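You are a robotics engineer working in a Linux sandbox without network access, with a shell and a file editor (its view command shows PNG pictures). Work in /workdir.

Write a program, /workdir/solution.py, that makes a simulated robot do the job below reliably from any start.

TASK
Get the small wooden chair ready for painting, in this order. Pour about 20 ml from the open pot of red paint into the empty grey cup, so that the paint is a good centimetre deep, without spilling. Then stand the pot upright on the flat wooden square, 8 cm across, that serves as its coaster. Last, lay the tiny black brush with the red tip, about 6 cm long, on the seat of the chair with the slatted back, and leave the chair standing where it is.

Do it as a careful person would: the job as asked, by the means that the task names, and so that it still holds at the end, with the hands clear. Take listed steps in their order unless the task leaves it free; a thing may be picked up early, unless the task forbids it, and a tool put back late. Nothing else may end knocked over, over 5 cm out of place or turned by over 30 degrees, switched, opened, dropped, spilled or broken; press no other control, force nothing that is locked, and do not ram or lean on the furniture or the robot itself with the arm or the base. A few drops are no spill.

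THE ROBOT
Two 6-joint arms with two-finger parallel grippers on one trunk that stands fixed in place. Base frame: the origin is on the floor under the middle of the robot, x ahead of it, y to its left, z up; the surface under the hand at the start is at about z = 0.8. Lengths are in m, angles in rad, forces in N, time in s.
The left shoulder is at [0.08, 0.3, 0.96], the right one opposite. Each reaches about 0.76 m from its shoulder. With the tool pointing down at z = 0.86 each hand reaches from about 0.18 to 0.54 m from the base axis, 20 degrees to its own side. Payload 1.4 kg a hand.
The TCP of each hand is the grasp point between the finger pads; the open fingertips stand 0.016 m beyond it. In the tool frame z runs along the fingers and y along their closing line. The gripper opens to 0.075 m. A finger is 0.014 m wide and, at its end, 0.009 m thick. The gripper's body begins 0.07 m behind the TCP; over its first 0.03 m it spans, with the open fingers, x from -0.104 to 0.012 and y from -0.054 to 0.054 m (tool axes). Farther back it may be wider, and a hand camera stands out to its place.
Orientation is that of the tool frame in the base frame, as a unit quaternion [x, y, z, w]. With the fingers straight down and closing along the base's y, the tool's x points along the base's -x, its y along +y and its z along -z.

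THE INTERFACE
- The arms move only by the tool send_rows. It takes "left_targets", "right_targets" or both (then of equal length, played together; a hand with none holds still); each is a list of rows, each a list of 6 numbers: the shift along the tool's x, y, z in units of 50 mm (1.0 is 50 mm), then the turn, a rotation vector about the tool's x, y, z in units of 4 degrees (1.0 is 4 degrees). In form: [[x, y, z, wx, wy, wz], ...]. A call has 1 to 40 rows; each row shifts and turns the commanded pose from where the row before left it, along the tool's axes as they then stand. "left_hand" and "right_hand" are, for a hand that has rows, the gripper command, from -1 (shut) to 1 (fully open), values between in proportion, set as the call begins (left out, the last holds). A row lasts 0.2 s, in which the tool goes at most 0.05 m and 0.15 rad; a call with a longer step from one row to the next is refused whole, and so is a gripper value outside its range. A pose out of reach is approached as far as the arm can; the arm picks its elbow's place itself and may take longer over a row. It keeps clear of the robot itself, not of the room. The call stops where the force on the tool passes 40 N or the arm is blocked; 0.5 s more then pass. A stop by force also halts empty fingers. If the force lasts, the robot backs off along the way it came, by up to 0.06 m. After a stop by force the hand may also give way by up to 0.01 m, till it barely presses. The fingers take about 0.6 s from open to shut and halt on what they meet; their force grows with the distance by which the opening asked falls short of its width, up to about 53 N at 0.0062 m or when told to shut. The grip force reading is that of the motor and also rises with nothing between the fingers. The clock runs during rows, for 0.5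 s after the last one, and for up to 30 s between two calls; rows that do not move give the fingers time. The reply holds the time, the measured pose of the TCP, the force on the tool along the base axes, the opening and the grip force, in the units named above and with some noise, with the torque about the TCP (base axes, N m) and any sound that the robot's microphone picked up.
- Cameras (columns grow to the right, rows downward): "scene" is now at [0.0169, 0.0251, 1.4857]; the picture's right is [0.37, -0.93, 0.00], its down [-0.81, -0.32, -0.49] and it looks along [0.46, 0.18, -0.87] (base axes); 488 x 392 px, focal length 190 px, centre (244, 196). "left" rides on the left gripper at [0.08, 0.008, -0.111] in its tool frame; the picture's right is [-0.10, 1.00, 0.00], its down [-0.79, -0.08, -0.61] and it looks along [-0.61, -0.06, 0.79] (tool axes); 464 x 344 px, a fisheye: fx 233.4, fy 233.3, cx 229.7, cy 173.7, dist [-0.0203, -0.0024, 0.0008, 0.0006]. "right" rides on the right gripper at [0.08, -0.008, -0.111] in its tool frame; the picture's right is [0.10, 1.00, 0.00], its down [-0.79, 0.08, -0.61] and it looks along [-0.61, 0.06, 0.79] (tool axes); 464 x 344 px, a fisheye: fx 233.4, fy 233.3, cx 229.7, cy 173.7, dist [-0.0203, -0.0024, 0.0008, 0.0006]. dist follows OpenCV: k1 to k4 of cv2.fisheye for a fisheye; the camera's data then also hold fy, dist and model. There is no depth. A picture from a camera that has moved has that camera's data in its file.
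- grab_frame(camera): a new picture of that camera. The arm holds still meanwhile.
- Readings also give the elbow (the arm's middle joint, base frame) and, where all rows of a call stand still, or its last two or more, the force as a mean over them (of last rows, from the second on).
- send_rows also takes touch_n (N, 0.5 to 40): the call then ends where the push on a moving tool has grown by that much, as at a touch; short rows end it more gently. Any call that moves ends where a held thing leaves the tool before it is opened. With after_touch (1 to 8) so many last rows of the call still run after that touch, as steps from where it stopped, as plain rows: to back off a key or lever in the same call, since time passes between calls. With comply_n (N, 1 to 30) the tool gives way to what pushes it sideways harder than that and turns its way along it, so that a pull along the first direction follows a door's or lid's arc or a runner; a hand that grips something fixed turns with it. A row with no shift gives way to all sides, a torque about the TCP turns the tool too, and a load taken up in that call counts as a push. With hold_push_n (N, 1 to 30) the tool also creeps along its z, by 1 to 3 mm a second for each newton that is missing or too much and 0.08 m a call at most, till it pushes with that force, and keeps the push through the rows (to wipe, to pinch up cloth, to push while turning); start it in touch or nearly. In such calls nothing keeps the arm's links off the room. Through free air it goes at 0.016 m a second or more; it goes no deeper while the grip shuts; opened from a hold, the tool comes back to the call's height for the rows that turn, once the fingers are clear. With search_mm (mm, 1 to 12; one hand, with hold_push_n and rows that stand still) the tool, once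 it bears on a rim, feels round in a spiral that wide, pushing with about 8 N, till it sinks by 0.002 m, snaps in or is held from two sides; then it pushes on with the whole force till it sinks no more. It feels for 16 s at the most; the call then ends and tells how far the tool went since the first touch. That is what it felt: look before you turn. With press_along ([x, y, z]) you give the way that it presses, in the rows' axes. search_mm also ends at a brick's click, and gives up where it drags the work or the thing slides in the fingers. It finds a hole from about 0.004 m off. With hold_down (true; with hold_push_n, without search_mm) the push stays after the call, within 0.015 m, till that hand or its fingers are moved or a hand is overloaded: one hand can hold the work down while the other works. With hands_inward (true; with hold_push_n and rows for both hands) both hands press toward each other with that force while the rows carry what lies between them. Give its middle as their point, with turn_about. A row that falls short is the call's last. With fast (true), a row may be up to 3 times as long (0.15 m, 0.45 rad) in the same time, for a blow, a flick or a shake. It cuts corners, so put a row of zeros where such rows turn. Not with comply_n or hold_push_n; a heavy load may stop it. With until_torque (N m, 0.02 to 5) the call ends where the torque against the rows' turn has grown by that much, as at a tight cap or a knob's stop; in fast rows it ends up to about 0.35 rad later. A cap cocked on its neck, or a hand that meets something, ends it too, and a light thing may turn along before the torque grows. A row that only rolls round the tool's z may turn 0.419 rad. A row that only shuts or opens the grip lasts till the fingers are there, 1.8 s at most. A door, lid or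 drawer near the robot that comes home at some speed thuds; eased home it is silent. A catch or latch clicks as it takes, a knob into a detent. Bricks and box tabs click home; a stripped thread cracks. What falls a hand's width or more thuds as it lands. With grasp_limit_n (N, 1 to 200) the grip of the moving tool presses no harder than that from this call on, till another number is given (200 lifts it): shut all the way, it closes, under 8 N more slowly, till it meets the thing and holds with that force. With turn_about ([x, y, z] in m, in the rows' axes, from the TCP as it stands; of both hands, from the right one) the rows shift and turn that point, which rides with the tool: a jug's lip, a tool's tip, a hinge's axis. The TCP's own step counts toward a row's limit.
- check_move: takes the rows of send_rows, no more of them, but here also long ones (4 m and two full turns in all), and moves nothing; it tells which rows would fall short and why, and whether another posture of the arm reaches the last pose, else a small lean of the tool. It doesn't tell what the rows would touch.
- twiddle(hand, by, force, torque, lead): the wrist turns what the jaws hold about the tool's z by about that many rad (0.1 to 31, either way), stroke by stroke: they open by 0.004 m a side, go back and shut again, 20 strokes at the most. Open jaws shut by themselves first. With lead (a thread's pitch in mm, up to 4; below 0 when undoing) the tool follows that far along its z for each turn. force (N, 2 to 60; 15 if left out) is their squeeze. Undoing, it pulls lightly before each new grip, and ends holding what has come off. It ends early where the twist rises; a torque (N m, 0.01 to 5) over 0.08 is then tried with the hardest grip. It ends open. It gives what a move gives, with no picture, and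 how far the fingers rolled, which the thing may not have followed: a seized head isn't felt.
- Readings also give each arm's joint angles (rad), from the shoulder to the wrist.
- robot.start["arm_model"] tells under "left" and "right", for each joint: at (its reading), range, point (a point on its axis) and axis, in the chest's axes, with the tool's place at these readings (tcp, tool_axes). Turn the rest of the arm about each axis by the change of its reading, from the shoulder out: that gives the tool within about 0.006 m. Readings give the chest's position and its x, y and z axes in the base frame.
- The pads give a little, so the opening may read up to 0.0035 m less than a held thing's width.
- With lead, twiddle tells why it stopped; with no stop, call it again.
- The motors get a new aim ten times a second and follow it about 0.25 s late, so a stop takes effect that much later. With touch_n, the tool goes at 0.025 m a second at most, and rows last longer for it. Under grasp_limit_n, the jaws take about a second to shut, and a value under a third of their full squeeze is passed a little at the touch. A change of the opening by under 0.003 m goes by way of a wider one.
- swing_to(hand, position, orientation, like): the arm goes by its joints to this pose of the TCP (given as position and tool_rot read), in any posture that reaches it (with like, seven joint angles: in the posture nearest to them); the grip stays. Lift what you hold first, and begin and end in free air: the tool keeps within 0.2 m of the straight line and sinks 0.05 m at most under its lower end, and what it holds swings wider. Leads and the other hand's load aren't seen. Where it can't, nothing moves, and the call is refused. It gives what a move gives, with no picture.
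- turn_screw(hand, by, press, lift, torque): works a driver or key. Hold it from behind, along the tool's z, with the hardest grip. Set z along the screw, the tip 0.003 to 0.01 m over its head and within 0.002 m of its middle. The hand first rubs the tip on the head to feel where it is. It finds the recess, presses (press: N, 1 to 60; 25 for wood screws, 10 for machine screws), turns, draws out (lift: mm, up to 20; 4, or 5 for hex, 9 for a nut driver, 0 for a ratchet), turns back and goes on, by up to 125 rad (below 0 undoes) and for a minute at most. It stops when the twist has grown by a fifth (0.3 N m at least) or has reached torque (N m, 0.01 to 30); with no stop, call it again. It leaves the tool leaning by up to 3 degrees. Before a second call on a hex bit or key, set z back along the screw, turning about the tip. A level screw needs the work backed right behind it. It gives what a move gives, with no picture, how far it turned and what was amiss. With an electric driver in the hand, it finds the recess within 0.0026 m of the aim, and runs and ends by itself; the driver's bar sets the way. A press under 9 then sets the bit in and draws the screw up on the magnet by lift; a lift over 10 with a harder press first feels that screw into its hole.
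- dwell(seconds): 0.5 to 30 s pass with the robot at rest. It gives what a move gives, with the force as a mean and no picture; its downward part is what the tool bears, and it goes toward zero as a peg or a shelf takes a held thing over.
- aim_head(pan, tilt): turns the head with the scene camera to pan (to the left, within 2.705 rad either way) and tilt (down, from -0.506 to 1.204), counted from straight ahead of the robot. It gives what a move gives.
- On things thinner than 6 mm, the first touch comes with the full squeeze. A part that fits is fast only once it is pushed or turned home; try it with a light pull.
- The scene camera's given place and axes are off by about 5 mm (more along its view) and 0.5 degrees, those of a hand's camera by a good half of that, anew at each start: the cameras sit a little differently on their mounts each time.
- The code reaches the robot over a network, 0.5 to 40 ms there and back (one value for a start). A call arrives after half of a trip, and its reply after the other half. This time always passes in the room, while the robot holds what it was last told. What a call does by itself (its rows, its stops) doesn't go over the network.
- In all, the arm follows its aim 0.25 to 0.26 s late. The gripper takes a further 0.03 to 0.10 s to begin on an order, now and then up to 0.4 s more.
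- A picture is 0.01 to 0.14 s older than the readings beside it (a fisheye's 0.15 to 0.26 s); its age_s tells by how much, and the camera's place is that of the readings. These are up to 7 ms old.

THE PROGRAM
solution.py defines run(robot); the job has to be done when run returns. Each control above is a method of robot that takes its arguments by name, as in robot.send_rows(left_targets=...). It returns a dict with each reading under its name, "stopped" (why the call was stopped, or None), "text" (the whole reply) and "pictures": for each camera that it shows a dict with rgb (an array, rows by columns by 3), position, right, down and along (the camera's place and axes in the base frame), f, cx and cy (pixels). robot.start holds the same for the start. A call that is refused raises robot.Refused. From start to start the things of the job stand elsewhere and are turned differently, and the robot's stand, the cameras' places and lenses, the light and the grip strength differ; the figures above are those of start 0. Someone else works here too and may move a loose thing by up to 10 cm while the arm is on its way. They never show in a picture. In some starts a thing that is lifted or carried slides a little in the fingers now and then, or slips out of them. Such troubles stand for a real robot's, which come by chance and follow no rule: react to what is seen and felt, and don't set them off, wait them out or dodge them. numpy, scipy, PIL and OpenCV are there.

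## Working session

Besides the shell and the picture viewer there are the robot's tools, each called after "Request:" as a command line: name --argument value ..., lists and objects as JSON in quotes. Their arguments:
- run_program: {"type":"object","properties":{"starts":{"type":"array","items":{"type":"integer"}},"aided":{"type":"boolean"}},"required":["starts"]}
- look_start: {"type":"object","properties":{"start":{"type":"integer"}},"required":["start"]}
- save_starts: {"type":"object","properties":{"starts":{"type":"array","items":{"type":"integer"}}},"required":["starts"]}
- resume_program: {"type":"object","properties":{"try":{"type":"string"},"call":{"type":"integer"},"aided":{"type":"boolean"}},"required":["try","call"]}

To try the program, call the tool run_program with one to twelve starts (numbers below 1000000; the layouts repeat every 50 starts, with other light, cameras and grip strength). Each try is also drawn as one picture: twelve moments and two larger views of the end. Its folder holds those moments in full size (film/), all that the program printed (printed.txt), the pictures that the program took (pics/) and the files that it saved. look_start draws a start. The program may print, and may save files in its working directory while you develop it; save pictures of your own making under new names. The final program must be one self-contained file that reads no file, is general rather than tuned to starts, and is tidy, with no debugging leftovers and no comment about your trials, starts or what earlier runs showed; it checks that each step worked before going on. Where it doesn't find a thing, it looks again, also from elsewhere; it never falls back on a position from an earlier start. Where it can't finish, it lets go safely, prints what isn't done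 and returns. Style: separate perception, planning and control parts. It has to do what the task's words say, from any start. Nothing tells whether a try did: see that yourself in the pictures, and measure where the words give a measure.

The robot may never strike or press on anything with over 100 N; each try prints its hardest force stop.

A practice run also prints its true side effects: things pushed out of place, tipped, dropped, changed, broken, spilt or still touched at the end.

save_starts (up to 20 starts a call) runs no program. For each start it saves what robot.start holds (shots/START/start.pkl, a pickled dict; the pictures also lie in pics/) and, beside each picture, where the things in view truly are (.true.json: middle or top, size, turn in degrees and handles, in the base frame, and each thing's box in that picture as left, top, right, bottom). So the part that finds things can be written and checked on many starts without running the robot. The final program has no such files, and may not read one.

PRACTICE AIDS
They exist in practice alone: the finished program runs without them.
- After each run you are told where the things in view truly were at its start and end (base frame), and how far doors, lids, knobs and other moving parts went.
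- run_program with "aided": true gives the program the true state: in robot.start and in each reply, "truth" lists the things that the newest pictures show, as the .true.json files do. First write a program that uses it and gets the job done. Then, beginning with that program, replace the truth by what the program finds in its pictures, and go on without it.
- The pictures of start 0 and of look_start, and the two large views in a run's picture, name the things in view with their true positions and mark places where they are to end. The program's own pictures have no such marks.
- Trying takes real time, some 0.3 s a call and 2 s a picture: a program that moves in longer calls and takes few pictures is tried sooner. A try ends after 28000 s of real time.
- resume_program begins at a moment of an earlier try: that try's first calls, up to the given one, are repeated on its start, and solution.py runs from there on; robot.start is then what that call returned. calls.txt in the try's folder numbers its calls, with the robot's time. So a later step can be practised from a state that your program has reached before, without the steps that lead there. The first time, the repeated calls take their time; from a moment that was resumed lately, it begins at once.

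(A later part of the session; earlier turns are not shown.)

```bash
cd /workdir; cat src/d_control.py; cat dev/logwrap.py; cat runs/026_start23/notes.txt | cut -c1-200 | tail -75
```

```text
# ======================================================================================
# Control: moving the soft arms exactly, gripping and feeling for a surface
# ======================================================================================

class Trouble(Exception):
    """A step did not go as planned; the caller may look again and retry."""


BRISK, CARRY, GENTLE, TIPPING = 0.028, 0.014, 0.006, 0.0025


class Arm:
    """One arm. Each joint sags under its load and, through friction, trails its command by a
    dead band that grows with that load. The command is therefore led by the sag and by the
    band in the direction of travel; what is left over is learnt on the way as a bias.
    A nearly straight arm sways if its elbow moves fast, so the elbow's step a row is limited.
    `offset` is how far the readings were last seen to lie from the head's view of the scene."""

    SAG = np.array([0.0, 0.005, 0.002, 0.075, 0.06, 0.0])
    BAND = np.array([0.003, 0.004, 0.003, 0.003, 0.004, 0.004])
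    BAND_GROWTH = np.array([0.0, 0.0105, 0.009, 0.072, 0.08, 0.0])
    ELBOW_STEP = ([0.5, 1.1], [0.012, 0.1])
    ROW_SHIFT, ROW_TURN, MOST_ROWS = 0.05, rad(4.0), 40

    def __init__(self, robot, side):
        self.robot, self.side = robot, side
        self.reading = robot.start
        self.command = self.pose
        self.bias, self.excess = np.zeros(6), np.zeros(6)
        self.grip, self.offset = None, np.zeros(3)

    @property
    def pose(self):
        rot = Rotation.from_quat(self.reading[f"{self.side}_tool_rot"]).as_matrix()
        return Pose(np.array(self.reading[f"{self.side}_position"]), rot)

    @property
    def joints(self):
        return inverse(self.side, self.pose)

    @property
    def opening(self):
        return self.reading[f"{self.side}_gripper_width"]

    @property
    def load(self):
        return self.grip.load if self.grip else NO_LOAD

    @property
    def held(self):
        return Balls(self.pose.points(self.load[:, :3]), self.load[:, 3])

    @property
    def holds_pot(self):
        return bool(self.grip) and self.grip.thing is POT

    @property
    def parked(self):
        return np.abs(self.joints - inverse(self.side, parked_pose(self.side)))[:3].max() < 0.1

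    def _sag_and_band(self, joints):
        moment = gravity_load(self.side, joints, 0.25 if self.holds_pot else 0.0)
        return self.bias + self.SAG * moment, self.BAND + self.BAND_GROWTH * np.abs(moment)

    def _lead(self):
        """How far each joint's command is ahead of the joint beyond the sag, and its band."""
        sag, band = self._sag_and_band(self.joints)
        return inverse(self.side, self.command) - self.joints - sag, band

    def wait(self, seconds):
        self.reading = self.robot.dwell(seconds=seconds)

    def _send(self, rows, **options):
        self.reading = self.robot.send_rows(**{f"{self.side}_targets": rows}, **options)
        fell_short = "out of reach" in self.reading["text"]
        if self.reading["stopped"] or fell_short:
            self.command, self.bias = self.pose, np.zeros(6)
            raise Trouble(f"the {self.side} arm stopped: {self.reading['stopped'] or 'out of reach'}")

    def _command_joints(self, joints):
        """Sends a sequence of commanded joint vectors as rows of tool steps."""
        rows, ends = [], []
        last = self.command
        for pose in (forward(self.side, q) for q in joints):
            twist = turn_vector(last.rot.T @ pose.rot)
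            parts = int(max(norm(pose.pos - last.pos) / 0.048, norm(twist) / 0.145)) + 1
            stride = (pose.pos - last.pos) / parts
            for _ in range(parts):
                row = np.concatenate([last.rot.T @ stride / self.ROW_SHIFT,
                                      twist / parts / self.ROW_TURN])
                last = Pose(last.pos + stride, last.rot @ turn(twist / parts))
                rows.append(row.tolist())
                ends.append(last)
        for first in range(0, len(rows), self.MOST_ROWS):
            batch = rows[first:first + self.MOST_ROWS]
            self.command = ends[first + len(batch) - 1]
            self._send(batch)

    def follow(self, path, pace=BRISK, learning=0.3):
        """Moves along a joint path from where the arm is. `pace` is the longest step a row,
        for the whole path or for each of its points."""
        start = self.joints
        path = np.vstack([start, path])
        if joint_slack(path).min() < min(joint_slack(start), 0.0) - 0.002:
            raise Trouble(f"the way leads out of the {self.side} arm's reach")
        tool = forward(self.side, path)
        stretching = np.abs(np.diff(path[:, 2])) / np.interp(path[1:, 2], *self.ELBOW_STEP)
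        strides = np.maximum(norm(np.diff(tool.pos, axis=0)), 0.25 * turn_between(tool[:-1], tool[1:]))
        length = np.concatenate([[0.0], np.cumsum(np.maximum(strides / pace, stretching) + 1e-9)])
        count = int(np.ceil(length[-1])) + 4
        speed = np.minimum(np.minimum(np.arange(1, count + 1) / 2.5, (np.arange(count, 0, -1) / 6) ** 1.5), 1.0)
        marks = np.cumsum(speed) / speed.sum() * length[-1]
        wanted = np.stack([np.interp(marks, length, path[:, i]) for i in range(6)], axis=1)

        senses = [np.clip(np.divide(*self._lead()), -1.0, 1.0)]
        for stride in np.diff(np.vstack([start, wanted]), axis=0):
            senses.append(np.clip(senses[-1] + np.clip(stride / 0.0015, -1.0, 1.0), -1.0, 1.0))
        sag, band = self._sag_and_band(wanted)
        self._command_joints(np.clip(wanted + sag + senses[1:] * band,
                                     JOINT_LOW - [0.04, 0.04, 0.1, 0.04, 0.04, 0.03], JOINT_HIGH + 0.035))
        note("moved", np.max(pace), (self.pose.pos - tool.pos[-1]) * 1000, strides.sum() * 1000, learning)

        lead, band = self._lead()
        beyond = np.abs(lead) > band
        slid = (np.abs(senses[-1]) > 0.99) & (np.abs(self.joints - start) > 0.003)
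        excess = lead - band * np.sign(np.where(beyond, lead, senses[-1]))
        self.excess = np.clip(excess, -0.012, 0.012) * (beyond | slid)
        self.bias += learning * self.excess

    def settle(self, goal, tolerance):
        for _ in range(2):
            if norm(self.pose.pos - goal.pos) < tolerance and turn_between(self.pose, goal) < 8 * tolerance:
                break
            self.bias += 0.4 * self.excess
            self.follow([nearest_joints(self.side, goal)], GENTLE)

    def line(self, goal, pace=CARRY, tolerance=None):
        """Moves the tool straight to the goal, and settles there if a tolerance is given."""
        self.follow(nearest_joints(self.side, straight_line(self.pose, goal))[1:], pace)
        if tolerance:
            self.settle(goal, tolerance)

    def lower_until_touch(self, goal, beyond, lag, step=0.0025):
        """Steps down through the goal till the tool stays `lag` behind; True on such a touch.
        A swaying arm may rise on the way, so it is the lowest height reached that counts."""
        lowest = height = self.pose.pos[2]
        while height > goal.pos[2] - beyond - lag:
            height -= step
            level = Pose(vector(goal.pos[0], goal.pos[1], height), goal.rot)
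            self.follow([nearest_joints(self.side, level)], GENTLE, learning=0.0)
            lowest = min(lowest, self.pose.pos[2])
            if lowest - height > lag:
                return True
        return False

    def ease(self, lift):
        """Takes back the command to `lift` above the place where the tool rests."""
        self.follow([nearest_joints(self.side, self.pose.shifted(lift * UP))], GENTLE, learning=0.0)

    def set_opening(self, width):
        self._send([[0.0] * 6], **{f"{self.side}_hand": float(2 * width / FULL_OPENING - 1)})

    def let_go(self, width):
        self.grip = None
        self.set_opening(width)

    def squeeze(self, force):
        self._send([[0.0] * 6], grasp_limit_n=force, **{f"{self.side}_hand": -1.0})


# ---- development only: logging wrapper ----
import pickle as _pickle, time as _time
_NAMES={'pot':'pot of red paint','cup':'paint mixing cup','coaster':'seat blank','brush':'stubby brush','chair':'small wooden chair'}
class _Logged:
    def __init__(s, robot):
        s._r=robot; s.start=robot.start; s.Refused=robot.Refused; s.log=[('start',None,robot.start)]; s.notes=[]; s.lines=[]
    def __getattr__(s, name):
        f=getattr(s._r,name)
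        def call(**k):
            r=f(**k); s.log.append((name,k,r)); return r
        return call
def _plain(x):
    if isinstance(x,Pose): return ('pose',x.pos,x.rot)
    if isinstance(x,Thing): return x.name
    if isinstance(x,Sighting): return ('sighting',_plain(x.pose),x.score,x.visible)
    if isinstance(x,Arm): return ('arm',x.side,_plain(x.pose),x.opening,x.grip and _plain(x.grip))
    if isinstance(x,Grip): return ('grip',x.side,x.thing.name,_plain(x.hold))
    if isinstance(x,dict): return {_plain(k):_plain(v) for k,v in x.items()}
    return x
def note(kind,*a):
    i=len(LOG.log)-1; LOG.notes.append((i,kind,[_plain(x) for x in a]))
    if kind=='moved': return
    f=lambda v,d=1: np.array2string(np.round(np.asarray(v,float),d),separator=',',suppress_small=True).replace(' ','')
    if kind in('sight','hold'):
        t,e,s,arm=a
        txt=f'{t.name} '+('NONE' if s is None else f'{s.score:.2f} vis {s.visible:.2f} d{f((s.pose.point(t.middle)-e.point(t.middle))*1000)} r{f(np.degrees(turn_vector(s.pose.rot@e.rot.T)))}')+f' w{arm.opening*1000:.1f}'
    elif kind=='fetch':
        g,st=a; t=g.hold.inverse(); txt=f"{g.thing.name} {g.side} pitch {np.degrees(np.pi-t.tilt):.0f} lean {np.degrees(np.arcsin(t.rot[2,1])):.0f} stop {None if st is None else f(st.pos,2)}"
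    elif kind=='scene': txt=' '.join(f'{t.name}{f([*p.pos[:2]*1000,np.degrees(p.yaw)],0)}' for t,p in a[0].items())
    else: txt=' '.join(x if isinstance(x,str) else 'None' if x is None else f(x,4 if np.abs(x).max()<.1 else 1) for x in a)
    LOG.lines.append(f'[{i}] {kind} {txt}')
_run=run
_print=print
def run(robot):
    global print
    lr=_Logged(robot); globals()['LOG']=lr
    def print(*a,**k):
        lr.lines.append(f'[{len(lr.log)-1}] '+' '.join(map(str,a)))
        if not str(a[0]).startswith('Done'): _print(f'[{len(lr.log)-1}]',*a,**k)
    t0=_time.process_time()
    try: _run(lr)
    finally:
        _pickle.dump(lr.log,open('log.pkl','wb')); _pickle.dump(lr.notes,open('notes.pkl','wb')); open('notes.txt','w').write('\n'.join(lr.lines)+f'\ncpu {_time.process_time()-t0:.0f}\n')
[89] hold pot 0.50 vis 0.93 d[-1.4,0.2,-0.1] r[-0.5,0.1,-0.3] w45.8
[89] sight cup 0.71 vis 1.00 d[2.6,1.9,-2.5] r[0.2,1.3,-0.] w45.8
[89] tilt [32.,32.7]
[91] sight cup 0.72 vis 1.00 d[1.3,0.9,-1.5] r[0.1,0.6,-0.] w45.9
[91] depth 58.5 19.8 21.2
[93] Done: pouring the paint.
[94] scene cup[527.,148.,-5.] coaster[654.,-196.,-51.] brush[440.,132.,-55.] chair[497.,268.,171.]
[95] scene cup[527.,148.,-5.] coaster[654.,-196.,-51.] brush[440.,132.,-55.] chair[497.,268.,171.]
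[96] travel 45. 4. 52.9 47.3 82.9
[97] travel 45. 4. 102.1 102.1 166.5
[100] travel 45. 4. 166.2 102.6 102.6
[101] Trying again: there is no way to bring the pot to the coaster.
[102] scene cup[527.,148.,-5.] brush[440.,132.,-55.] chair[497.,268.,171.] coaster[654.,-196.,38.]
[103] scene cup[527.,148.,-5.] brush[440.,132.,-55.] chair[497.,268.,171.] coaster[654.,-196.,38.]
[103] fetch pot left pitch 5 lean 0 stop [0.47,0.03,0.8]
[103] travel 45. 4. 79.7 60.7 60.7
[117] touch [0.4,0.3,5.5]
[118] eased [0.7,1.1,5.8]
[121] sight pot 0.56 vis 1.00 d[-0.7,0.2,-3.5] r[0.2,0.6,-0.] w75.0
[123] travel 45. 4. 122.6 45.4 79.2
[125] scene cup[527.,148.,-5.] brush[440.,132.,-55.] chair[497.,268.,171.] coaster[654.,-196.,38.] pot[478.,32.,-132.]
[125] fetch pot right pitch 44 lean 0 stop None
[126] plan 1.
[126] travel 45. 4. 101.5 70.7 70.7
[128] sight pot 0.55 vis 1.00 d[-8.7,1.1,9.8] r[0.7,-0.3,-0.] w75.4
[128] sight cup 0.58 vis 0.89 d[5.6,5.8,-1.7] r[0.9,-0.4,0.] w75.4
[128] plan 1.
[128] travel 45. 4. 59.3 23.9 23.9
[130] sight pot 0.57 vis 1.00 d[-1.3,-1.4,-0.5] r[0.2,-0.1,-0.] w75.4
[132] sight pot 0.49 vis 1.00 d[-0.9,-0.7,0.2] r[0.2,-0.1,-0.] w75.4
[137] hold pot NONE w42.9
[137] plan 1.
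[137] travel 45. 4. 29. 29. 56.2
[139] hold pot 0.63 vis 0.93 d[4.8,-4.1,-20.6] r[-0.7,-0.2,0.] w42.9
[139] sight coaster 0.57 vis 0.59 d[-0.1,-10.3,4.3] r[-0.6,-1.2,0.5] w42.9
[139] plan 1.
[139] travel 45. 4. 40.4 24.2 24.2
[141] hold pot 0.69 vis 0.92 d[1.3,0.8,-1.1] r[-0.2,0.8,-0.] w42.9
[141] sight coaster 0.79 vis 0.71 d[-11.6,1.4,5.4] r[-1.6,-0.1,-0.9] w42.9
[143] hold pot 0.71 vis 0.92 d[0.1,-0.6,-0.1] r[-0.1,-0.1,0.] w42.9
[143] sight coaster 0.77 vis 0.71 d[-2.8,2.9,0.5] r[-0.5,-0.,-0.4] w42.9
[150] touch [3.9,0.4,-2.7]
[151] eased [6.1,0.5,-2.4]
[154] sight pot 0.64 vis 1.00 d[2.9,1.3,1.4] r[2.4,0.3,0.] w75.1
[155] sight coaster 0.81 vis 0.73 d[0.1,0.7,1.8] r[-0.3,-0.2,-0.4] w75.1
[156] travel 45. 4. 142.9 104.8 104.8
[157] on coaster [5.1,-1.3,5.9]
[157] Done: standing the pot on its coaster.
[158] scene cup[532.,153.,-5.] brush[440.,132.,-55.] chair[497.,268.,171.] coaster[654.,-196.,38.] pot[654.,-196.,12.]
[158] fetch brush left pitch 10 lean 0 stop None
[159] plan 0.9
[159] travel 45. 4. 78.5 51.9 79.3
[161] sight brush 0.99 vis 1.00 d[-11.3,-8.1,-2.4] r[0.2,0.2,1.2] w24.0
[161] sight cup 0.66 vis 0.91 d[-6.3,-11.4,-4.8] r[1.7,0.1,-0.] w24.0
[161] sight chair 0.61 vis 0.79 d[3.3,-5.5,-0.8] r[0.3,0.5,-1.2] w24.0
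[161] plan 0.8
[161] travel 45. 4. 70.8 42.6 42.6
[163] sight brush 0.99 vis 1.00 d[0.4,0.8,-0.8] r[-0.,-0.,0.4] w24.0
[165] sight brush 0.98 vis 1.00 d[0.1,-0.5,0.5] r[-0.1,-0.1,-0.1] w24.0
[174] plan 0.5
[174] travel 45. 4. 46.3 45.1 53.6
[177] sight chair 0.64 vis 0.98 d[-9.7,-4.2,-6.1] r[0.7,2.,1.1] w3.7
[177] sight cup 0.82 vis 0.62 d[-1.8,-0.9,3.1] r[-0.1,-0.6,-0.] w3.7
[177] plan 0.5
[177] travel 45. 4. 59.7 40.3 40.3
[179] sight chair 0.61 vis 0.88 d[-1.,-3.1,1.5] r[-0.2,0.7,-0.] w3.7
[181] sight chair 0.61 vis 0.79 d[-0.2,-0.1,1.] r[0.1,-0.6,-0.] w3.7
[186] touch [0.5,0.2,3.3]
[187] eased [0.6,0.1,4.3]
[190] sight brush 0.73 vis 1.00 d[-3.6,-4.,-0.7] r[0.,0.,4.] w17.7
[191] sight chair 0.66 vis 0.83 d[-2.1,-0.9,0.6] r[-0.2,-0.1,-2.] w17.7
[192] travel 45. 4. 73.6 73.6 88.4
[193] on seat [11.9,3.5,72.1]
[193] Done: laying the brush on the chair.
cpu 80
```

```bash
cd /workdir; cat src/b2_fit.py src/b3_scene.py | head -370
```

```text
@dataclass
class Sighting:
    pose: Pose
    score: float
    visible: float

    @property
    def merit(self):
        return self.score * min(self.visible + 0.3, 1.0)


def edge_response(picture, pixels, steps, samples):
    rise = dot(picture.sample(pixels + steps) - picture.sample(pixels - steps), samples[:, 6:9])
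    return np.where(rise > 0, rise, -rise * samples[:, 9])


def in_picture(picture, pose, samples):
    """Pixels of the outline samples, and the unit steps across the edges there."""
    pixels = picture.project(pose.points(samples[:, :3]))
    beside = picture.project(pose.points(samples[:, :3] + 0.0005 * samples[:, 3:6]))
    return pixels, unit(beside - pixels)


def numbered(parts):
    return np.vstack(parts), np.repeat(np.arange(len(parts)), [len(part) for part in parts])


def visible_outline(picture, thing, pose):
    """The outline's samples that the picture shows, their parts' numbers, and their share."""
    samples, numbers = numbered(thing.outline(pose.inverse().point(picture.camera.pos)))
    seen = picture.shows(pose.points(samples[:, :3]))
    return samples[seen], numbers[seen], seen.mean()


def outline_score(responses, numbers):
    """From 0 to 1; high only where every part of the outline lies on a matching edge."""
    means = [np.tanh(responses[..., numbers == n]).mean(axis=-1) for n in np.unique(numbers)]
    return np.exp(np.mean(np.log(np.maximum(means, 0.0) + 0.1), axis=0)) - 0.1


def judge(picture, thing, pose):
    samples, numbers, share = visible_outline(picture, thing, pose)
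    if share < 0.2:
        return Sighting(pose, 0.0, share)
    pixels, normals = in_picture(picture, pose, samples)
    responses = edge_response(picture, pixels, 1.2 * normals, samples)
    return Sighting(pose, outline_score(responses, numbers), share)


def fit(picture, thing, pose, spread, prior=None, reaches=(5, 4, 3, 2, 2, 2)):
    """Pulls the outline onto the nearest matching edges. `spread` tells how far the pose
    may differ from the prior: along the thing's x, y and z, and in turns about them."""
    prior = prior or pose
    axes = np.kron(np.eye(2), prior.rot)
    stiffness = 1 / np.square(spread)
    if len(thing.yaws) == 1:
        stiffness[5] = 1e8
    for reach in reaches:
        samples, _, share = visible_outline(picture, thing, pose)
        if share < 0.2:
            break
        pixels, normals = in_picture(picture, pose, samples)
        offsets = np.arange(-reach, reach + 0.1, 0.25)
        probes = pixels + offsets[:, None, None] * normals
        responses = edge_response(picture, probes, normals, samples)
        best = np.argmax(responses * np.exp(-0.5 * (offsets[:, None] / reach) ** 2), axis=0)
        near = np.abs(offsets[:, None] - offsets[best]) <= 1.0
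        mass = near * np.maximum(responses, 1e-3) ** 4
        found = (mass * offsets[:, None]).sum(axis=0) / mass.sum(axis=0)
        trust = 0.25 * np.tanh(np.maximum(responses[best, np.arange(len(best))], 0.0))

        pivot = pose.point(thing.middle)
        nudges = 1e-4 * axes.T
        nudged = Pose(pivot + nudges[:, :3], turn(nudges[:, 3:])) @ pose.shifted(-pivot)
        slopes = dot(picture.project(nudged.points(samples[:, :3])) - pixels, normals).T / 1e-4
        drift = np.append(pivot - prior.point(thing.middle), turn_vector(pose.rot @ prior.rot.T)) @ axes
        step = np.zeros(6)
        for _ in range(4):
            weights = trust / (1 + ((found - slopes @ step) / (0.3 * reach)) ** 2)
            step = np.linalg.solve(slopes.T @ (weights[:, None] * slopes) + np.diag(stiffness),
                                   slopes.T @ (weights * found) - stiffness * drift)
        step = axes @ step
        pose = Pose(pivot + step[:3], turn(step[3:])) @ pose.shifted(-pivot)
    return judge(picture, thing, pose)


def search(picture, thing, places, rotations, spread, count, apart):
    """Tries the outline at all places in all rotations and fits the best few, best first."""
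    eye, middle = picture.camera.pos, np.median(places, axis=0)
    width = np.clip(0.002 / picture.pixel_size(middle), 1.2, 3.0)
    bearings = wrap(azimuth_of(eye - places) - azimuth_of(eye - middle))
    facing = yawed(bearings * (np.ptp(places, axis=0).max() > 0.15))
    scores = np.zeros((len(rotations), len(places)))
    for index, rot in enumerate(rotations):
        parts = [part[::len(part) // 25 + 1] for part in thing.outline(rot.T @ (eye - middle))]
        samples, numbers = numbered(parts)
        pixels, normals = in_picture(picture, Pose(places, facing @ rot), samples)
        scores[index] = outline_score(edge_response(picture, pixels, width * normals, samples), numbers)
    sightings = []
    while scores.max() > 0 and len(sightings) < count:
        index, best = np.unravel_index(np.argmax(scores), scores.shape)
        sightings.append(fit(picture, thing, Pose(places[best], facing[best] @ rotations[index]),
                             spread, reaches=(1.5 * width + 0.2,) * 3 + (2, 2)))
        turned = norm(turn_vector(rotations @ rotations[index].T))
        scores[norm(places - places[best]) + 0.02 * turned[:, None] < apart] = 0.0
    return sorted(sightings, key=lambda sighting: -sighting.merit)


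def best_near(picture, thing, expected, reach, spread, turns=(0.0,)):
    """The best sighting within `reach` of where the thing is expected, however poor it is."""
    frame = align(UP, unit(picture.camera.pos - expected.point(thing.middle)))
    across = np.arange(-reach, reach + 0.001, 0.002)
    offsets = vector(*grid(across, across, 0.0))
    offsets = offsets[norm(offsets) < reach + 0.001]
    rotations, found = yawed(np.array(turns)) @ expected.rot, []
    for depth in [0.0, -reach / 2, reach / 2] if reach > 0.025 and thing is not BRUSH else [0.0]:
        places = expected.pos + (offsets + depth * UP) @ frame.T
        found += search(picture, thing, places, rotations, spread, 5, 0.0035)
    found = sorted(found, key=lambda sighting: -sighting.merit)[:6]
    found = [fit(picture, thing, s.pose, spread, expected, reaches=(3, 2, 2)) for s in found]
    return max(found, default=Sighting(expected, 0.0, 0.0), key=lambda sighting: sighting.merit * np.exp(
        -(angle_between(sighting.pose.axis(2), expected.axis(2)) / 0.3) ** 2))


def track(picture, thing, expected, reach, spread, turns=(0.0,)):
    """The thing's sighting near where it is expected, or None. A narrow search may ask for less."""
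    best = best_near(picture, thing, expected, reach, spread, turns)
    least = thing.least_scores[picture.from_hand] * np.interp(reach, [0.012, 0.024], [0.8, 1.0])
    return best if best.score > least else None


def has_colours(picture, thing, places, test):
    return test(picture.sample(picture.project(places[..., None, :] + thing.spots)))


def likely_places(picture, thing, places, test):
    places = places[picture.shows(places + thing.middle)]
    return places[has_colours(picture, thing, places, test)]


def candidates(picture, thing, test):
    """The head's sightings of the thing anywhere on the table, where the colours pass the test."""
    places = likely_places(picture, thing, table_points(0.004), test)
    found = search(picture, thing, places, yawed(thing.yaws), ON_TABLE, 8, 0.015) if len(places) else []
    near = vector([0, -1, 1, 0, 0], [0, 0, 0, -1, 1], 0) * 0.002
    return [s for s in found if has_colours(picture, thing, s.pose.pos + near, test).any()]


def close_candidates(picture, thing, spot, radius):
    """A hand's sightings of the thing round a spot. The outline changes much from place to
    place, so the search goes tile by tile, and at three heights, since the table's is in doubt."""
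    area = table_points(0.003 if thing is BRUSH else 0.004)
    area = area[(norm(area[:, :2] - spot) < radius) & (norm(area - picture.camera.pos) < 0.9 * CLOSE_RANGE)]
    test, found = close_cup_colours if thing is CUP else thing.colours, []
    for height in [0.0] if thing is BRUSH else [0.0, -0.016, 0.016]:
        places = likely_places(picture, thing, area + height * UP, test)
        tiles = np.round((places[:, :2] - spot) / 0.1) @ [1, 10]
        for tile in np.unique(tiles):
            found += search(picture, thing, places[tiles == tile], yawed(thing.yaws), FROM_HAND,
                            4 if thing is CHAIR else 2, 0.008)
    found = sorted(found, key=lambda sighting: -sighting.merit)[:10]
    found = [fit(picture, thing, s.pose, FROM_HAND, on_table(*s.pose.pos[:2], s.pose.yaw)) for s in found]
    return [s for s in found if s.visible > 0.7 and s.pose.tilt < rad(9) and abs(s.pose.pos[2] - TABLE_Z) < 0.033
            and has_colours(picture, thing, s.pose.pos, test)]


def body_balls(poses, without=(), margin=0.0):
    return sum((Balls(pose.points(thing.body[:, :3]), thing.body[:, 3] + margin)
                for thing, pose in poses.items() if thing not in without), NO_BALLS)


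def assign(eye, options, settled):
    """The best sighting for as many things as can have one, with no thing inside or behind another."""
    def apart(one, other):
        if {one[0], other[0]} == {POT, COASTER}:
            return True
        middle, body = one[1].point(one[0].middle), body_balls(dict([other]))
        return body.distance(middle) > 0 and (other[0] is BRUSH or not body.hide(middle, eye))

    def worth(choice):
        chosen = [(thing, s) for thing, s in zip(options, choice) if s]
        placed = [(thing, s.pose) for thing, s in chosen]
        pairs = itertools.chain(itertools.permutations(placed, 2), itertools.product(placed, settled))
        return sum(s.merit for _, s in chosen) if all(apart(*pair) for pair in pairs) else -1.0

    best = max(itertools.product(*[found[:4] + [None] for found in options.values()]), key=worth)
    return {thing: s for thing, s in zip(options, best) if s}


class Ground:
    """The table as the head camera shows it: where it is bare, and what else may stand on it.
    Whatever is neither bare table nor a known thing counts as up to 0.1 m high."""

    STEP = 0.01

    def __init__(self, picture, known):
        light = (-picture.colours @ DARK).astype(np.float32)
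        tint = np.maximum(np.abs(picture.colours @ RED) / 0.05, np.abs(picture.colours @ WARM) / 0.08)
        bare = tint < np.interp(picture.glare, [0.0, 0.25], [1.0, 1.6])
        bare &= (light > 0.45) & (ndimage.morphological_gradient(light, size=3) < 0.16)
        bare = ndimage.binary_opening(bare, iterations=2).astype(np.float32)

        cells = table_points(self.STEP)
        cells = cells.reshape(len(np.unique(cells[:, 0])), -1, 3)
        voxels = cells[:, :, None] + np.arange(11)[:, None] * self.STEP * UP
        on_bare = picture.sample(picture.project(voxels), bare) > 0.5
        shown = picture.shows(voxels)
        free = on_bare[..., 0] & shown[..., 0]
        patches = ndimage.label(free)[0]
        free = patches == np.argmax(np.bincount(patches[free]))

        eye = picture.camera.pos
        solid = np.logical_and.accumulate(~on_bare & shown & ~known.hide(2 * voxels - eye, eye), axis=2)
        beyond_front_edge = np.logical_or.accumulate(free, axis=0)
        standing = ndimage.binary_opening(solid[..., 1] & beyond_front_edge, np.ones((2, 2)))
        solid = np.pad(solid & standing[..., None], [(0, 0), (0, 0), (0, 20)])
        self.cells = cells
        self.bare_radius = self.STEP * ndimage.distance_transform_edt(np.pad(free, 1))[1:-1, 1:-1]
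        self.field = self.STEP * ndimage.distance_transform_edt(~solid)

    def distance(self, points):
        index = np.moveaxis((points - self.cells[0, 0]) / self.STEP, -1, 0)
        return ndimage.map_coordinates(self.field, index, order=1, mode="nearest")

    def bare_places(self, radius):
        return self.cells[::3, ::3][self.bare_radius[::3, ::3] >= radius]


def inner_radius(depth):
    """The radius of the cup's inside at a depth of paint."""
    return CUP_FLOOR[0] + (CUP_MOUTH - CUP_FLOOR[0]) * depth / (CUP_HEIGHT - CUP_FLOOR[1])


def millilitres(depth):
    low, high = inner_radius(0.0), inner_radius(depth)
    return 1e6 * np.pi * depth * (low ** 2 + low * high + high ** 2) / 3


def paint_depth(picture, cup):
    """How deep the paint in the cup is, from its line on the far wall; None where that is hidden."""
    eye = cup.inverse().point(picture.camera.pos)
    depths = np.arange(-0.003, 0.030, 0.0005)[:, None, None]
    wall = inner_radius(depths) * arc(1.0, 0.0, azimuth_of(eye) + np.pi, 1.1, 25)
    wall = wall + (CUP_FLOOR[1] + depths) * UP
    at_mouth = wall + (eye - wall) * (CUP_HEIGHT - wall[..., 2:]) / (eye[2] - wall[..., 2:])
    seen = (norm(at_mouth[..., :2]) < CUP_MOUTH - 0.001) & picture.shows(cup.points(wall))
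    colours = picture.sample(picture.project(cup.points(wall)))
    redness = colours @ RED / (colours[..., 0] + 0.1)
    fall, usable = redness[:-6] - redness[6:], seen[:-6] & seen[6:]
    steps = np.array([np.median(f[u]) if u.sum() >= 6 else np.nan for f, u in zip(fall, usable)])
    if not np.any(steps > 0.15):
        return 0.0 if np.isfinite(steps[:12]).any() and np.median(redness[:18][seen[:18]]) < 0.2 else None
    weights = np.nan_to_num(steps - 0.75 * np.nanmax(steps)).clip(0.0)
    weights[np.abs(np.arange(len(steps)) - np.nanargmax(steps)) > 5] = 0.0
    return float(weights @ depths[3:-3].ravel() / weights.sum())


# How far a fit may move a pose: along x, y and z, and in turns about them.
ON_TABLE = np.array([0.05, 0.05, 1e-5, 1e-4, 1e-4, 1.0])
FROM_HAND = np.array([0.03, 0.03, 0.012, 0.06, 0.06, 0.5])
IN_HAND = np.array([0.005, 0.003, 0.005, 0.04, 0.1, 0.1])
SMALL_TURNS = rad([0, -12, 12])


class Scene:
    """Where the things stand that are in no hand, and what else is on the table.

    `marks` are the sightings by which the head found things. `corrections` holds, for each
    thing and arm, how that arm's readings were seen to err beside the thing. `chair_range`
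    is the space to keep out of while the chair's place is not known.
    """

    def __init__(self):
        self.poses, self.marks = {}, {}
        self.corrections = {thing: {} for thing in THINGS}
        self.tests = {thing: thing.colours for thing in THINGS}
        self.doubted = []
        self.ground = None
        self.chair_range = Block(on_table(0.62, 0.0), (0.3, 1.0, CHAIR_HEIGHT + 0.01))

    def place(self, thing, pose):
        self.poses[thing] = Pose(pose.pos, yawed(pose.yaw))
        self.corrections[thing] = {}

    def forget(self, thing):
        self.corrections[thing] = {}
        self.marks.pop(thing, None)
        self.poses.pop(thing, None)

    def doubt(self, thing):
        """Forgets a thing that a closer look did not find, and trusts the head's sighting less."""
        if thing in self.marks:
            self.doubted.append((thing, self.marks[thing].pose))
        self.forget(thing)

    def follow(self, picture):
        """Follows the things in the head's picture, and forgets those that have left their places."""
        for thing, pose in list(self.poses.items()):
            view, mark = picture.behind(body_balls(self.poses, without=[thing])), self.marks.get(thing)
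            if mark is None:
                sighting = track(view, thing, pose, 0.024, ON_TABLE)
                if sighting and sighting.visible > 0.9:
                    self.marks[thing] = sighting
                    self.place(thing, Pose(vector(*sighting.pose.pos[:2], pose.pos[2]), pose.rot))
                continue
            sighting = fit(view, thing, mark.pose, ON_TABLE, reaches=(3, 2, 2))
            shift = (sighting.pose.pos - mark.pose.pos) * [1, 1, 0]
            covered = thing is COASTER and self.off_coaster() < COASTER_HALF[0]
            if sighting.visible > 0.7 and sighting.score < 0.55 * mark.score and not covered:
                self.forget(thing)
            elif sighting.visible > 0.6 and sighting.score > 0.75 * mark.score and norm(shift) > 0.004:
                mark.pose = sighting.pose
                self.place(thing, pose.shifted(shift))

    def credit(self, thing, pose):
        """How likely a place is: things for the job are within reach, and not where they were missed."""
        doubts = sum(thing is other and norm(place.pos - pose.pos) < 0.02 for other, place in self.doubted)
        distance = min(norm((pose.pos - shoulder_axis(side))[:2]) for side in SIDES)
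        return 0.6 ** doubts * np.interp(distance, [0.66, 0.78], [1.0, 0.6])

    def options(self, picture, thing, spot, radius):
        """The sightings that may be the thing, best first. One on which hand and head agree counts more."""
        if not picture.from_hand:
            found = [replace(s, score=s.score * self.credit(thing, s.pose))
                     for s in candidates(picture, thing, self.tests[thing])]
        elif thing is CHAIR and thing in self.marks:
            agreed = best_near(picture, thing, self.marks[thing].pose, 0.04, FROM_HAND, SMALL_TURNS)
            found = [replace(agreed, score=1.15 * agreed.score)]
            if agreed.merit < 0.5:
                found += close_candidates(picture, thing, spot, radius)
        else:
            found = close_candidates(picture, thing, spot, radius)
        found = [s for s in found if s.merit > thing.least_scores[picture.from_hand]]
        return sorted(found, key=lambda sighting: -sighting.merit)

    def seek(self, picture, things, spot=None, radius=None):
        """Looks for the things: with the head all over the table, with a hand round a spot. The hand
        is surer of what a thing is and of how it is turned, the head of its place among the others."""
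        options = {thing: self.options(picture, thing, spot, radius) for thing in things}
        eye = picture.camera.pos
        for thing, sighting in assign(eye, options, list(self.poses.items())).items():
            if not picture.from_hand:
                self.marks[thing] = sighting
            elif thing in self.marks and norm(self.marks[thing].pose.pos - sighting.pose.pos) > 0.06:
                self.doubt(thing)
            self.place(thing, on_table(*self.marks.get(thing, sighting).pose.pos[:2], sighting.pose.yaw))
            if thing is CHAIR and picture.from_hand:
                self.chair_range = Post(sighting.pose.pos, 0.18, CHAIR_HEIGHT + 0.01)
        if POT in things and self.off_coaster() < COASTER_HALF[0]:
            ray = eye - self.poses[POT].pos
            self.place(POT, self.poses[POT].shifted(COASTER_HEIGHT * ray / ray[2]))

    def off_coaster(self):
        """How far the pot stands from the coaster's middle."""
        if POT not in self.poses or COASTER not in self.poses:
            return np.inf
        return norm((self.poses[POT].pos - self.poses[COASTER].pos)[:2])

    def map_ground(self, picture):
        self.ground = Ground(picture, body_balls(self.poses, margin=0.012))
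```

```bash
cd /workdir; cat dev/view.py; cat dev/sum.py; head -30 runs/026_start23/notes.txt | cut -c1-200; cat src/c1_paths.py
```

```text
from dev.lib import *
def unplain(x):
    if isinstance(x,tuple) and x[0]=='pose': return Pose(x[1],x[2])
    return x
class Run:
    def __init__(s,name):
        s.name=name; s.L=logpics(name); s.N=pickle.load(open(f'runs/{name}/notes.pkl','rb'))
    def shot(s,i): return pic(s.L,i)
    def sights(s,i=None,thing=None,kinds=('sight','hold')):
        for j,k,a in s.N:
            if k in kinds and (i is None or j==i) and (thing is None or a[0]==thing):
                yield j,MODELS[a[0]],unplain(a[1]),(a[2] and unplain(a[2][1])),a
    def truth(s,i,name):
        for n,k,r in s.L[i::-1]:
            for t in r.get('truth',[]):
                if t['name']==NAMES[name]: return t
    def tile(s,i,r=70,out=320,marks=True,centre=None):
        S=list(s.sights(i)); sh=s.shot(i)
        if not S: return crop(sh['rgb'],230,150,r*1.5,out)[::-1,::-1].copy()
        items=[(m,p or e) for _,m,e,p,_ in S[::-1]]
        c=np.mean([p.point(m.middle) for m,p in items],0) if centre is None else centre
        return overlay(sh,items if marks else [],c,r,out)[::-1,::-1].copy()
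if __name__=='__main__':
    R=Run(sys.argv[1]); idx=[int(x) for x in sys.argv[2].split(',')]; r=int(sys.argv[3]) if len(sys.argv)>3 else 70
    sheet([R.tile(abs(i),r,marks=i>0) for i in idx],4,'pics/a.png',labels=idx)
from dev.view import *
import re
def summary(name):
    R=Run(name); T=open(f'runs/{name}/notes.txt').read().split('\n')
    keep=[l for l in T if re.search(r'FAKE|NONE|fetch|touch|depth|on coaster|on seat|Trying|Not done|cpu',l)]
    print('==',name,' | '.join(re.sub(r' +',' ',l).replace('fetch ','').replace('pitch ','p').replace('lean ','l').replace(' stop None','') for l in keep))
if __name__=='__main__':
    for d in sorted(glob.glob(f'runs/{sys.argv[1]}*'),key=lambda x:int(x.split('start')[1])): summary(d[5:])
[1] travel 45. 4. 35.5 35.5 79.2
[3] travel 45. 4. 35.9 30.7 30.7
[6] scene pot[585.,-8.,2.] cup[525.,143.,-5.] coaster[654.,-196.,-51.] brush[440.,132.,-55.] chair[500.,259.,168.]
[6] travel 45. 4. 78.9 45.1 54.6
[9] travel 45. 4. 54.5 45. 79.2
[10] scene pot[585.,-8.,2.] cup[525.,143.,-5.] coaster[654.,-196.,-51.] brush[440.,132.,-55.] chair[500.,259.,170.]
[10] fetch pot right pitch 44 lean 0 stop [0.47,0.03,0.8]
[11] plan 0.8
[11] travel 45. 4. 102.6 70.7 70.7
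[13] sight pot 0.57 vis 1.00 d[-9.4,-2.4,9.6] r[0.5,-0.6,-0.] w75.1
[13] sight cup 0.69 vis 1.00 d[0.9,5.1,-2.3] r[0.6,0.2,0.] w75.1
[13] plan 0.8
[13] travel 45. 4. 57.6 23.9 23.9
[15] sight pot 0.59 vis 1.00 d[-1.7,-0.8,-0.4] r[0.2,0.1,0.] w75.1
[17] sight pot 0.49 vis 1.00 d[-1.5,-0.5,-0.3] r[0.1,-0.3,-0.] w75.1
[22] hold pot 0.51 vis 0.87 d[3.,-3.8,-0.3] r[-0.5,0.6,0.] w44.9
[22] travel 45. 4. 18.1 18.1 32.
[35] touch [4.2,3.,9.2]
[36] eased [4.8,3.,9.7]
[39] sight pot 0.58 vis 1.00 d[-0.5,2.9,1.7] r[1.1,-0.2,0.] w75.4
[41] travel 45. 4. 117.9 106.5 106.5
[43] scene cup[526.,148.,-5.] coaster[654.,-196.,-51.] brush[440.,132.,-55.] chair[500.,259.,170.] pot[487.,39.,36.]
[43] fetch pot left pitch 5 lean 0 stop None
[44] plan 0.9
[44] travel 45. 4. 78.2 45.5 66.1
[46] sight pot 0.44 vis 1.00 d[-10.7,-6.6,-4.2] r[-0.6,0.4,0.] w74.7
[46] sight cup 0.70 vis 1.00 d[0.7,-0.9,-3.3] r[-1.2,1.3,-0.] w74.7
[46] plan 0.9
[46] travel 45. 4. 66.5 18.9 18.9
[48] sight pot 0.49 vis 1.00 d[0.4,1.6,2.8] r[0.1,0.4,-0.] w74.7


# ======================================================================================
# Planning: what is in the way, and where the hands go
# ======================================================================================

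def hand_balls(opening):
    """Balls (x, y, z, radius) in the tool frame that outline the fingers and the hand."""
    half = opening / 2
    finger = [(0.0, 0.004, 0.010, 0.006), (-0.002, 0.004, -0.002, 0.008),
              (-0.005, 0.005, -0.017, 0.011), (0.001, 0.007, -0.035, 0.010),
              (-0.022, 0.006, -0.036, 0.010), (0.003, 0.008, -0.052, 0.011),
              (-0.022, 0.008, -0.056, 0.010), (-0.045, 0.008, -0.056, 0.010),
              (-0.070, 0.008, -0.064, 0.009), (0.005, 0.010, -0.068, 0.010)]
    balls = [(x, s * (half + y), z, r) for x, y, z, r in finger for s in (-1, 1)]
    balls += [(x, 0.0, z, 0.010) for x, z in ((-0.022, -0.038), (-0.045, -0.056), (-0.01, -0.056))]
    wide = max(half + 0.004, 0.029)
    balls += [(x, y, -0.083, 0.014) for x in (-0.091, -0.068, -0.046, -0.024, -0.001)
              for y in (-wide, -wide / 3, wide / 3, wide)]
    balls += [(-HAND_OFFSET, 0.0, z, 0.032) for z in (-0.12, -0.15, -0.18)]
    balls += [(-0.088, 0.0, -0.118, 0.021), (0.087, 0.0, -0.119, 0.021)]
    balls += [(x, 0.0, -0.124, 0.009) for x in (0.02, 0.04, 0.06)]
    return np.array(balls)


def hand_screens(tool, opening):
    """The hand as it may hide things from its camera, whose place on it is not quite known."""
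    hand = hand_balls(opening)
    doubt = np.interp(hand[:, 2], [-0.05, 0.0], [0.003, 0.0])
    return Balls(tool.points(hand[:, :3] + vector(0.0, doubt * np.sign(hand[:, 1]), 0.0)), hand[:, 3] + doubt + 0.002)


FINGER_BALLS = 6
NO_LOAD = np.zeros((0, 4))


def robot_balls(side, joints, opening, load=NO_LOAD):
    """Centres and radii of the balls of the load, the hand and the arm, in this order."""
    tool, shoulder, elbow, wrist, yaw_axis = arm_chain(side, joints)
    local = np.vstack([load, hand_balls(opening)])
    hub = tool.point([-HAND_OFFSET, 0.0, -HAND_LENGTH])
    links = [(hub - 0.07 * yaw_axis, 0.041), (wrist, 0.045), (wrist - 0.04 * yaw_axis, 0.035)]
    links += [(wrist + k * (elbow - wrist), 0.045) for k in (0.2, 0.4, 0.6, 0.8)]
    links += [(elbow + k * (shoulder - elbow), 0.055) for k in (0.0, 0.2, 0.4)]
    centres = np.concatenate([tool.points(local[:, :3]),
                              np.stack([centre for centre, _ in links], axis=-2)], axis=-2)
    return centres, np.concatenate([local[:, 3], [radius for _, radius in links]])


class TableTop:
    @staticmethod
    def distance(points):
        return points[..., 2] - TABLE_Z


ROBOT_STAND = [Block(Pose(np.array([-0.1, 0.0, 0.7])), (0.26, 0.5, 0.18)),
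               Post(np.zeros(2), 0.08, 1.0)]
WORKSPACE_EDGE = Block(Pose(np.array([0.5, -1.0, 1.0])), (1.0, 0.49, 1.0))


def arm_obstacle(side, joints, opening, load=NO_LOAD):
    """An arm as the other arm has to see it, with room for the errors of both."""
    centres, radii = robot_balls(side, joints, opening, load)
    return Balls(centres, radii + 0.025)


def chair_obstacles(chair):
    """The seat with the legs under it, and the raked back."""
    seat = Block(chair @ Pose(vector(0.0, 0.0, SEAT_HEIGHT / 2)), SEAT_HALF + (SEAT_HEIGHT / 2,))
    rise = (CHAIR_HEIGHT - SEAT_HEIGHT) / 2
    back = chair @ Pose(vector(-0.040, 0.0, SEAT_HEIGHT + rise), turn([0.0, -0.17, 0.0]))
    return [seat, Block(back, (0.006, SEAT_HALF[1], rise + 0.001))]


@dataclass
class Checker:
    """Measures the room round one arm, with a given opening and load, among obstacles.
    The fingertips and the load may touch the `supports`; the rest of the arm may not.
    The shape of the `clutter` is only a guess, so it makes the room scant but never nil.
    `correction` takes a planned pose to the one that the arm would read there."""
    side: str
    obstacles: list
    supports: list
    clutter: Ground
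    opening: float
    load: np.ndarray
    correction: Pose

    def clearance(self, joints, offset=0.0):
        centres, radii = robot_balls(self.side, joints, self.opening, self.load)
        centres = centres - offset
        skip = len(self.load) + FINGER_BALLS
        gaps = [(shape.distance(centres) - radii).min(axis=-1) for shape in self.obstacles]
        gaps += [(shape.distance(centres) - radii)[..., skip:].min(axis=-1) for shape in self.supports]
        if self.clutter:
            gaps.append(np.maximum((self.clutter.distance(centres) - radii).min(axis=-1) + 0.005, 0.009))
        return np.min(gaps, axis=0)

    def rate(self, tools, ample=0.02, give=0.0):
        """For a batch of tool poses, from 0 (impossible) to 1 (ample room and reach)."""
        joints = nearest_joints(self.side, tools)
        slack = reach_slack(self.side, tools, give)
        if self.correction:
            slack = np.minimum(slack + 0.005, reach_slack(self.side, self.correction @ tools, give))
        rating = np.tanh(np.maximum(slack, 0.0) / (0.018 + 2 * give))
        reachable = np.flatnonzero(rating)
        for first in range(0, len(reachable), 1000):
            part = reachable[first:first + 1000]
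            rating[part] *= np.tanh(np.maximum(self.clearance(joints[part]) - 0.003, 0.0) / ample)
        return rating


class JointSpace:
    """Paths of a hand that may turn as it likes."""
    scale = np.array([0.45, 0.45, 0.35, 0.22, 0.17, 0.1])
    wander = 1 / scale

    def __init__(self, side):
        self.side = side

    def state(self, pose):
        return inverse(self.side, pose)

    @staticmethod
    def joints(states):
        return states


class CarrySpace:
    """Paths on which a held vessel stays upright enough: its position, yaw, pitch and roll."""
    scale = np.array([1.0, 1.0, 1.0, 0.12, 0.12, 0.12])
    wander = np.array([1.0, 1.0, 0.7, 6.0, 1.0, 0.0])

    def __init__(self, side, hold):
        self.side, self.hold = side, hold

    def state(self, pose):
        vessel = pose @ self.hold
        return np.append(vessel.pos, Rotation.from_matrix(vessel.rot).as_euler("ZYX"))

    def joints(self, states):
        angles = np.clip(states[:, 3:], [-np.pi, -0.6, -0.2], [np.pi, 0.3, 0.2])
        vessel = Pose(states[:, :3], Rotation.from_euler("ZYX", angles).as_matrix())
        return inverse(self.side, vessel @ self.hold.inverse())


def plan_path(space, checker, start, goal, margin, flare, offset):
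    """A joint path between two tool poses that keeps the margin, or None.

    At the ends the room may be as small as it is there; it has to grow by `flare` times the
    distance from them. The search grows two random trees toward each other and then cuts
    the corners of the route it found.
    """
    ends = np.array([space.state(start), space.state(goal)])
    end_joints = space.joints(ends)
    end_room = np.minimum(checker.clearance(end_joints, offset), margin) - 0.003
    least_slack = min(joint_slack(end_joints).min() - 0.001, 0.001)
    random = np.random.default_rng(0)

    def between(a, b):
        return np.linspace(a, b, int(norm((b - a) * space.scale) / 0.012) + 2)

    def allowed(states):
        joints = space.joints(states)
        apart = norm((states[:, None] - ends) * space.scale)
        needed = np.minimum((end_room + flare * apart).min(axis=1), margin)
        return (joint_slack(joints) >= least_slack) & (checker.clearance(joints, offset) >= needed)

    def grow(tree, target):
        """Extends the tree toward the target; returns the new branch and whether it arrived."""
        branch = min(tree, key=lambda b: norm((b[-1] - target) * space.scale))
        states = between(branch[-1], target)
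        blocked = np.flatnonzero(~allowed(states))
        count = blocked[0] if len(blocked) else len(states)
        if count > 2 or not len(blocked):
            branch = branch + [states[count - 1]]
            tree.append(branch)
        return branch, not len(blocked)

    trees = [[[ends[0]]], [[ends[1]]]]
    route, arrived = grow(trees[0], ends[1])
    for attempt in range(0 if arrived else 500):
        first = attempt % 2
        centre = ends[0] + random.random() * (ends[1] - ends[0])
        spread = 0.04 + 0.14 * min(attempt / 100, 1.0)
        near, _ = grow(trees[first], centre + random.normal(size=len(centre)) * spread * space.wander)
        far, arrived = grow(trees[1 - first], near[-1])
        if arrived:
            route = near + far[-2::-1] if first == 0 else far + near[-2::-1]
            break
    if not arrived:
        return None
    path = np.vstack([between(a, b) for a, b in zip(route, route[1:])])
    for _ in range(80 if len(route) > 2 else 0):
        i, j = np.sort(random.choice(len(path), 2, replace=False))
        short = between(path[i], path[j])
        if allowed(short).all():
            path = np.vstack([path[:i], short, path[j + 1:]])
    return space.joints(path)


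def plan_rise(side, start, height, most_pitch):
    """Straight up to the height, pitching forward only as far as the wrist needs it."""
    pitches = np.linspace(0.0, most_pitch, 50)
    across = np.cross(heading(inverse(side, start)[0]), UP)
    path = []
    for z in np.linspace(start.pos[2], max(height, start.pos[2]), 15):
        poses = Pose(vector(start.pos[0], start.pos[1], z), turn(pitches[:, None] * across) @ start.rot)
        joints = inverse(side, poses)
        usable = np.flatnonzero(joint_slack(joints) > 0.002)
        if not len(usable):
            break
        path.append(joints[usable[0]])
        pitches = pitches[usable[0]:]
    return np.array(path).reshape(-1, 6)


def parked_pose(side, pitch=0.45):
    """Folded and swung outward, out of the head camera's view of the table."""
    swing = {"left": 1.15, "right": -0.2}[side]
    return forward(side, np.array([swing, -0.45, 1.85, min(1.5 - pitch, 1.4), 0.0, 0.0]))
```

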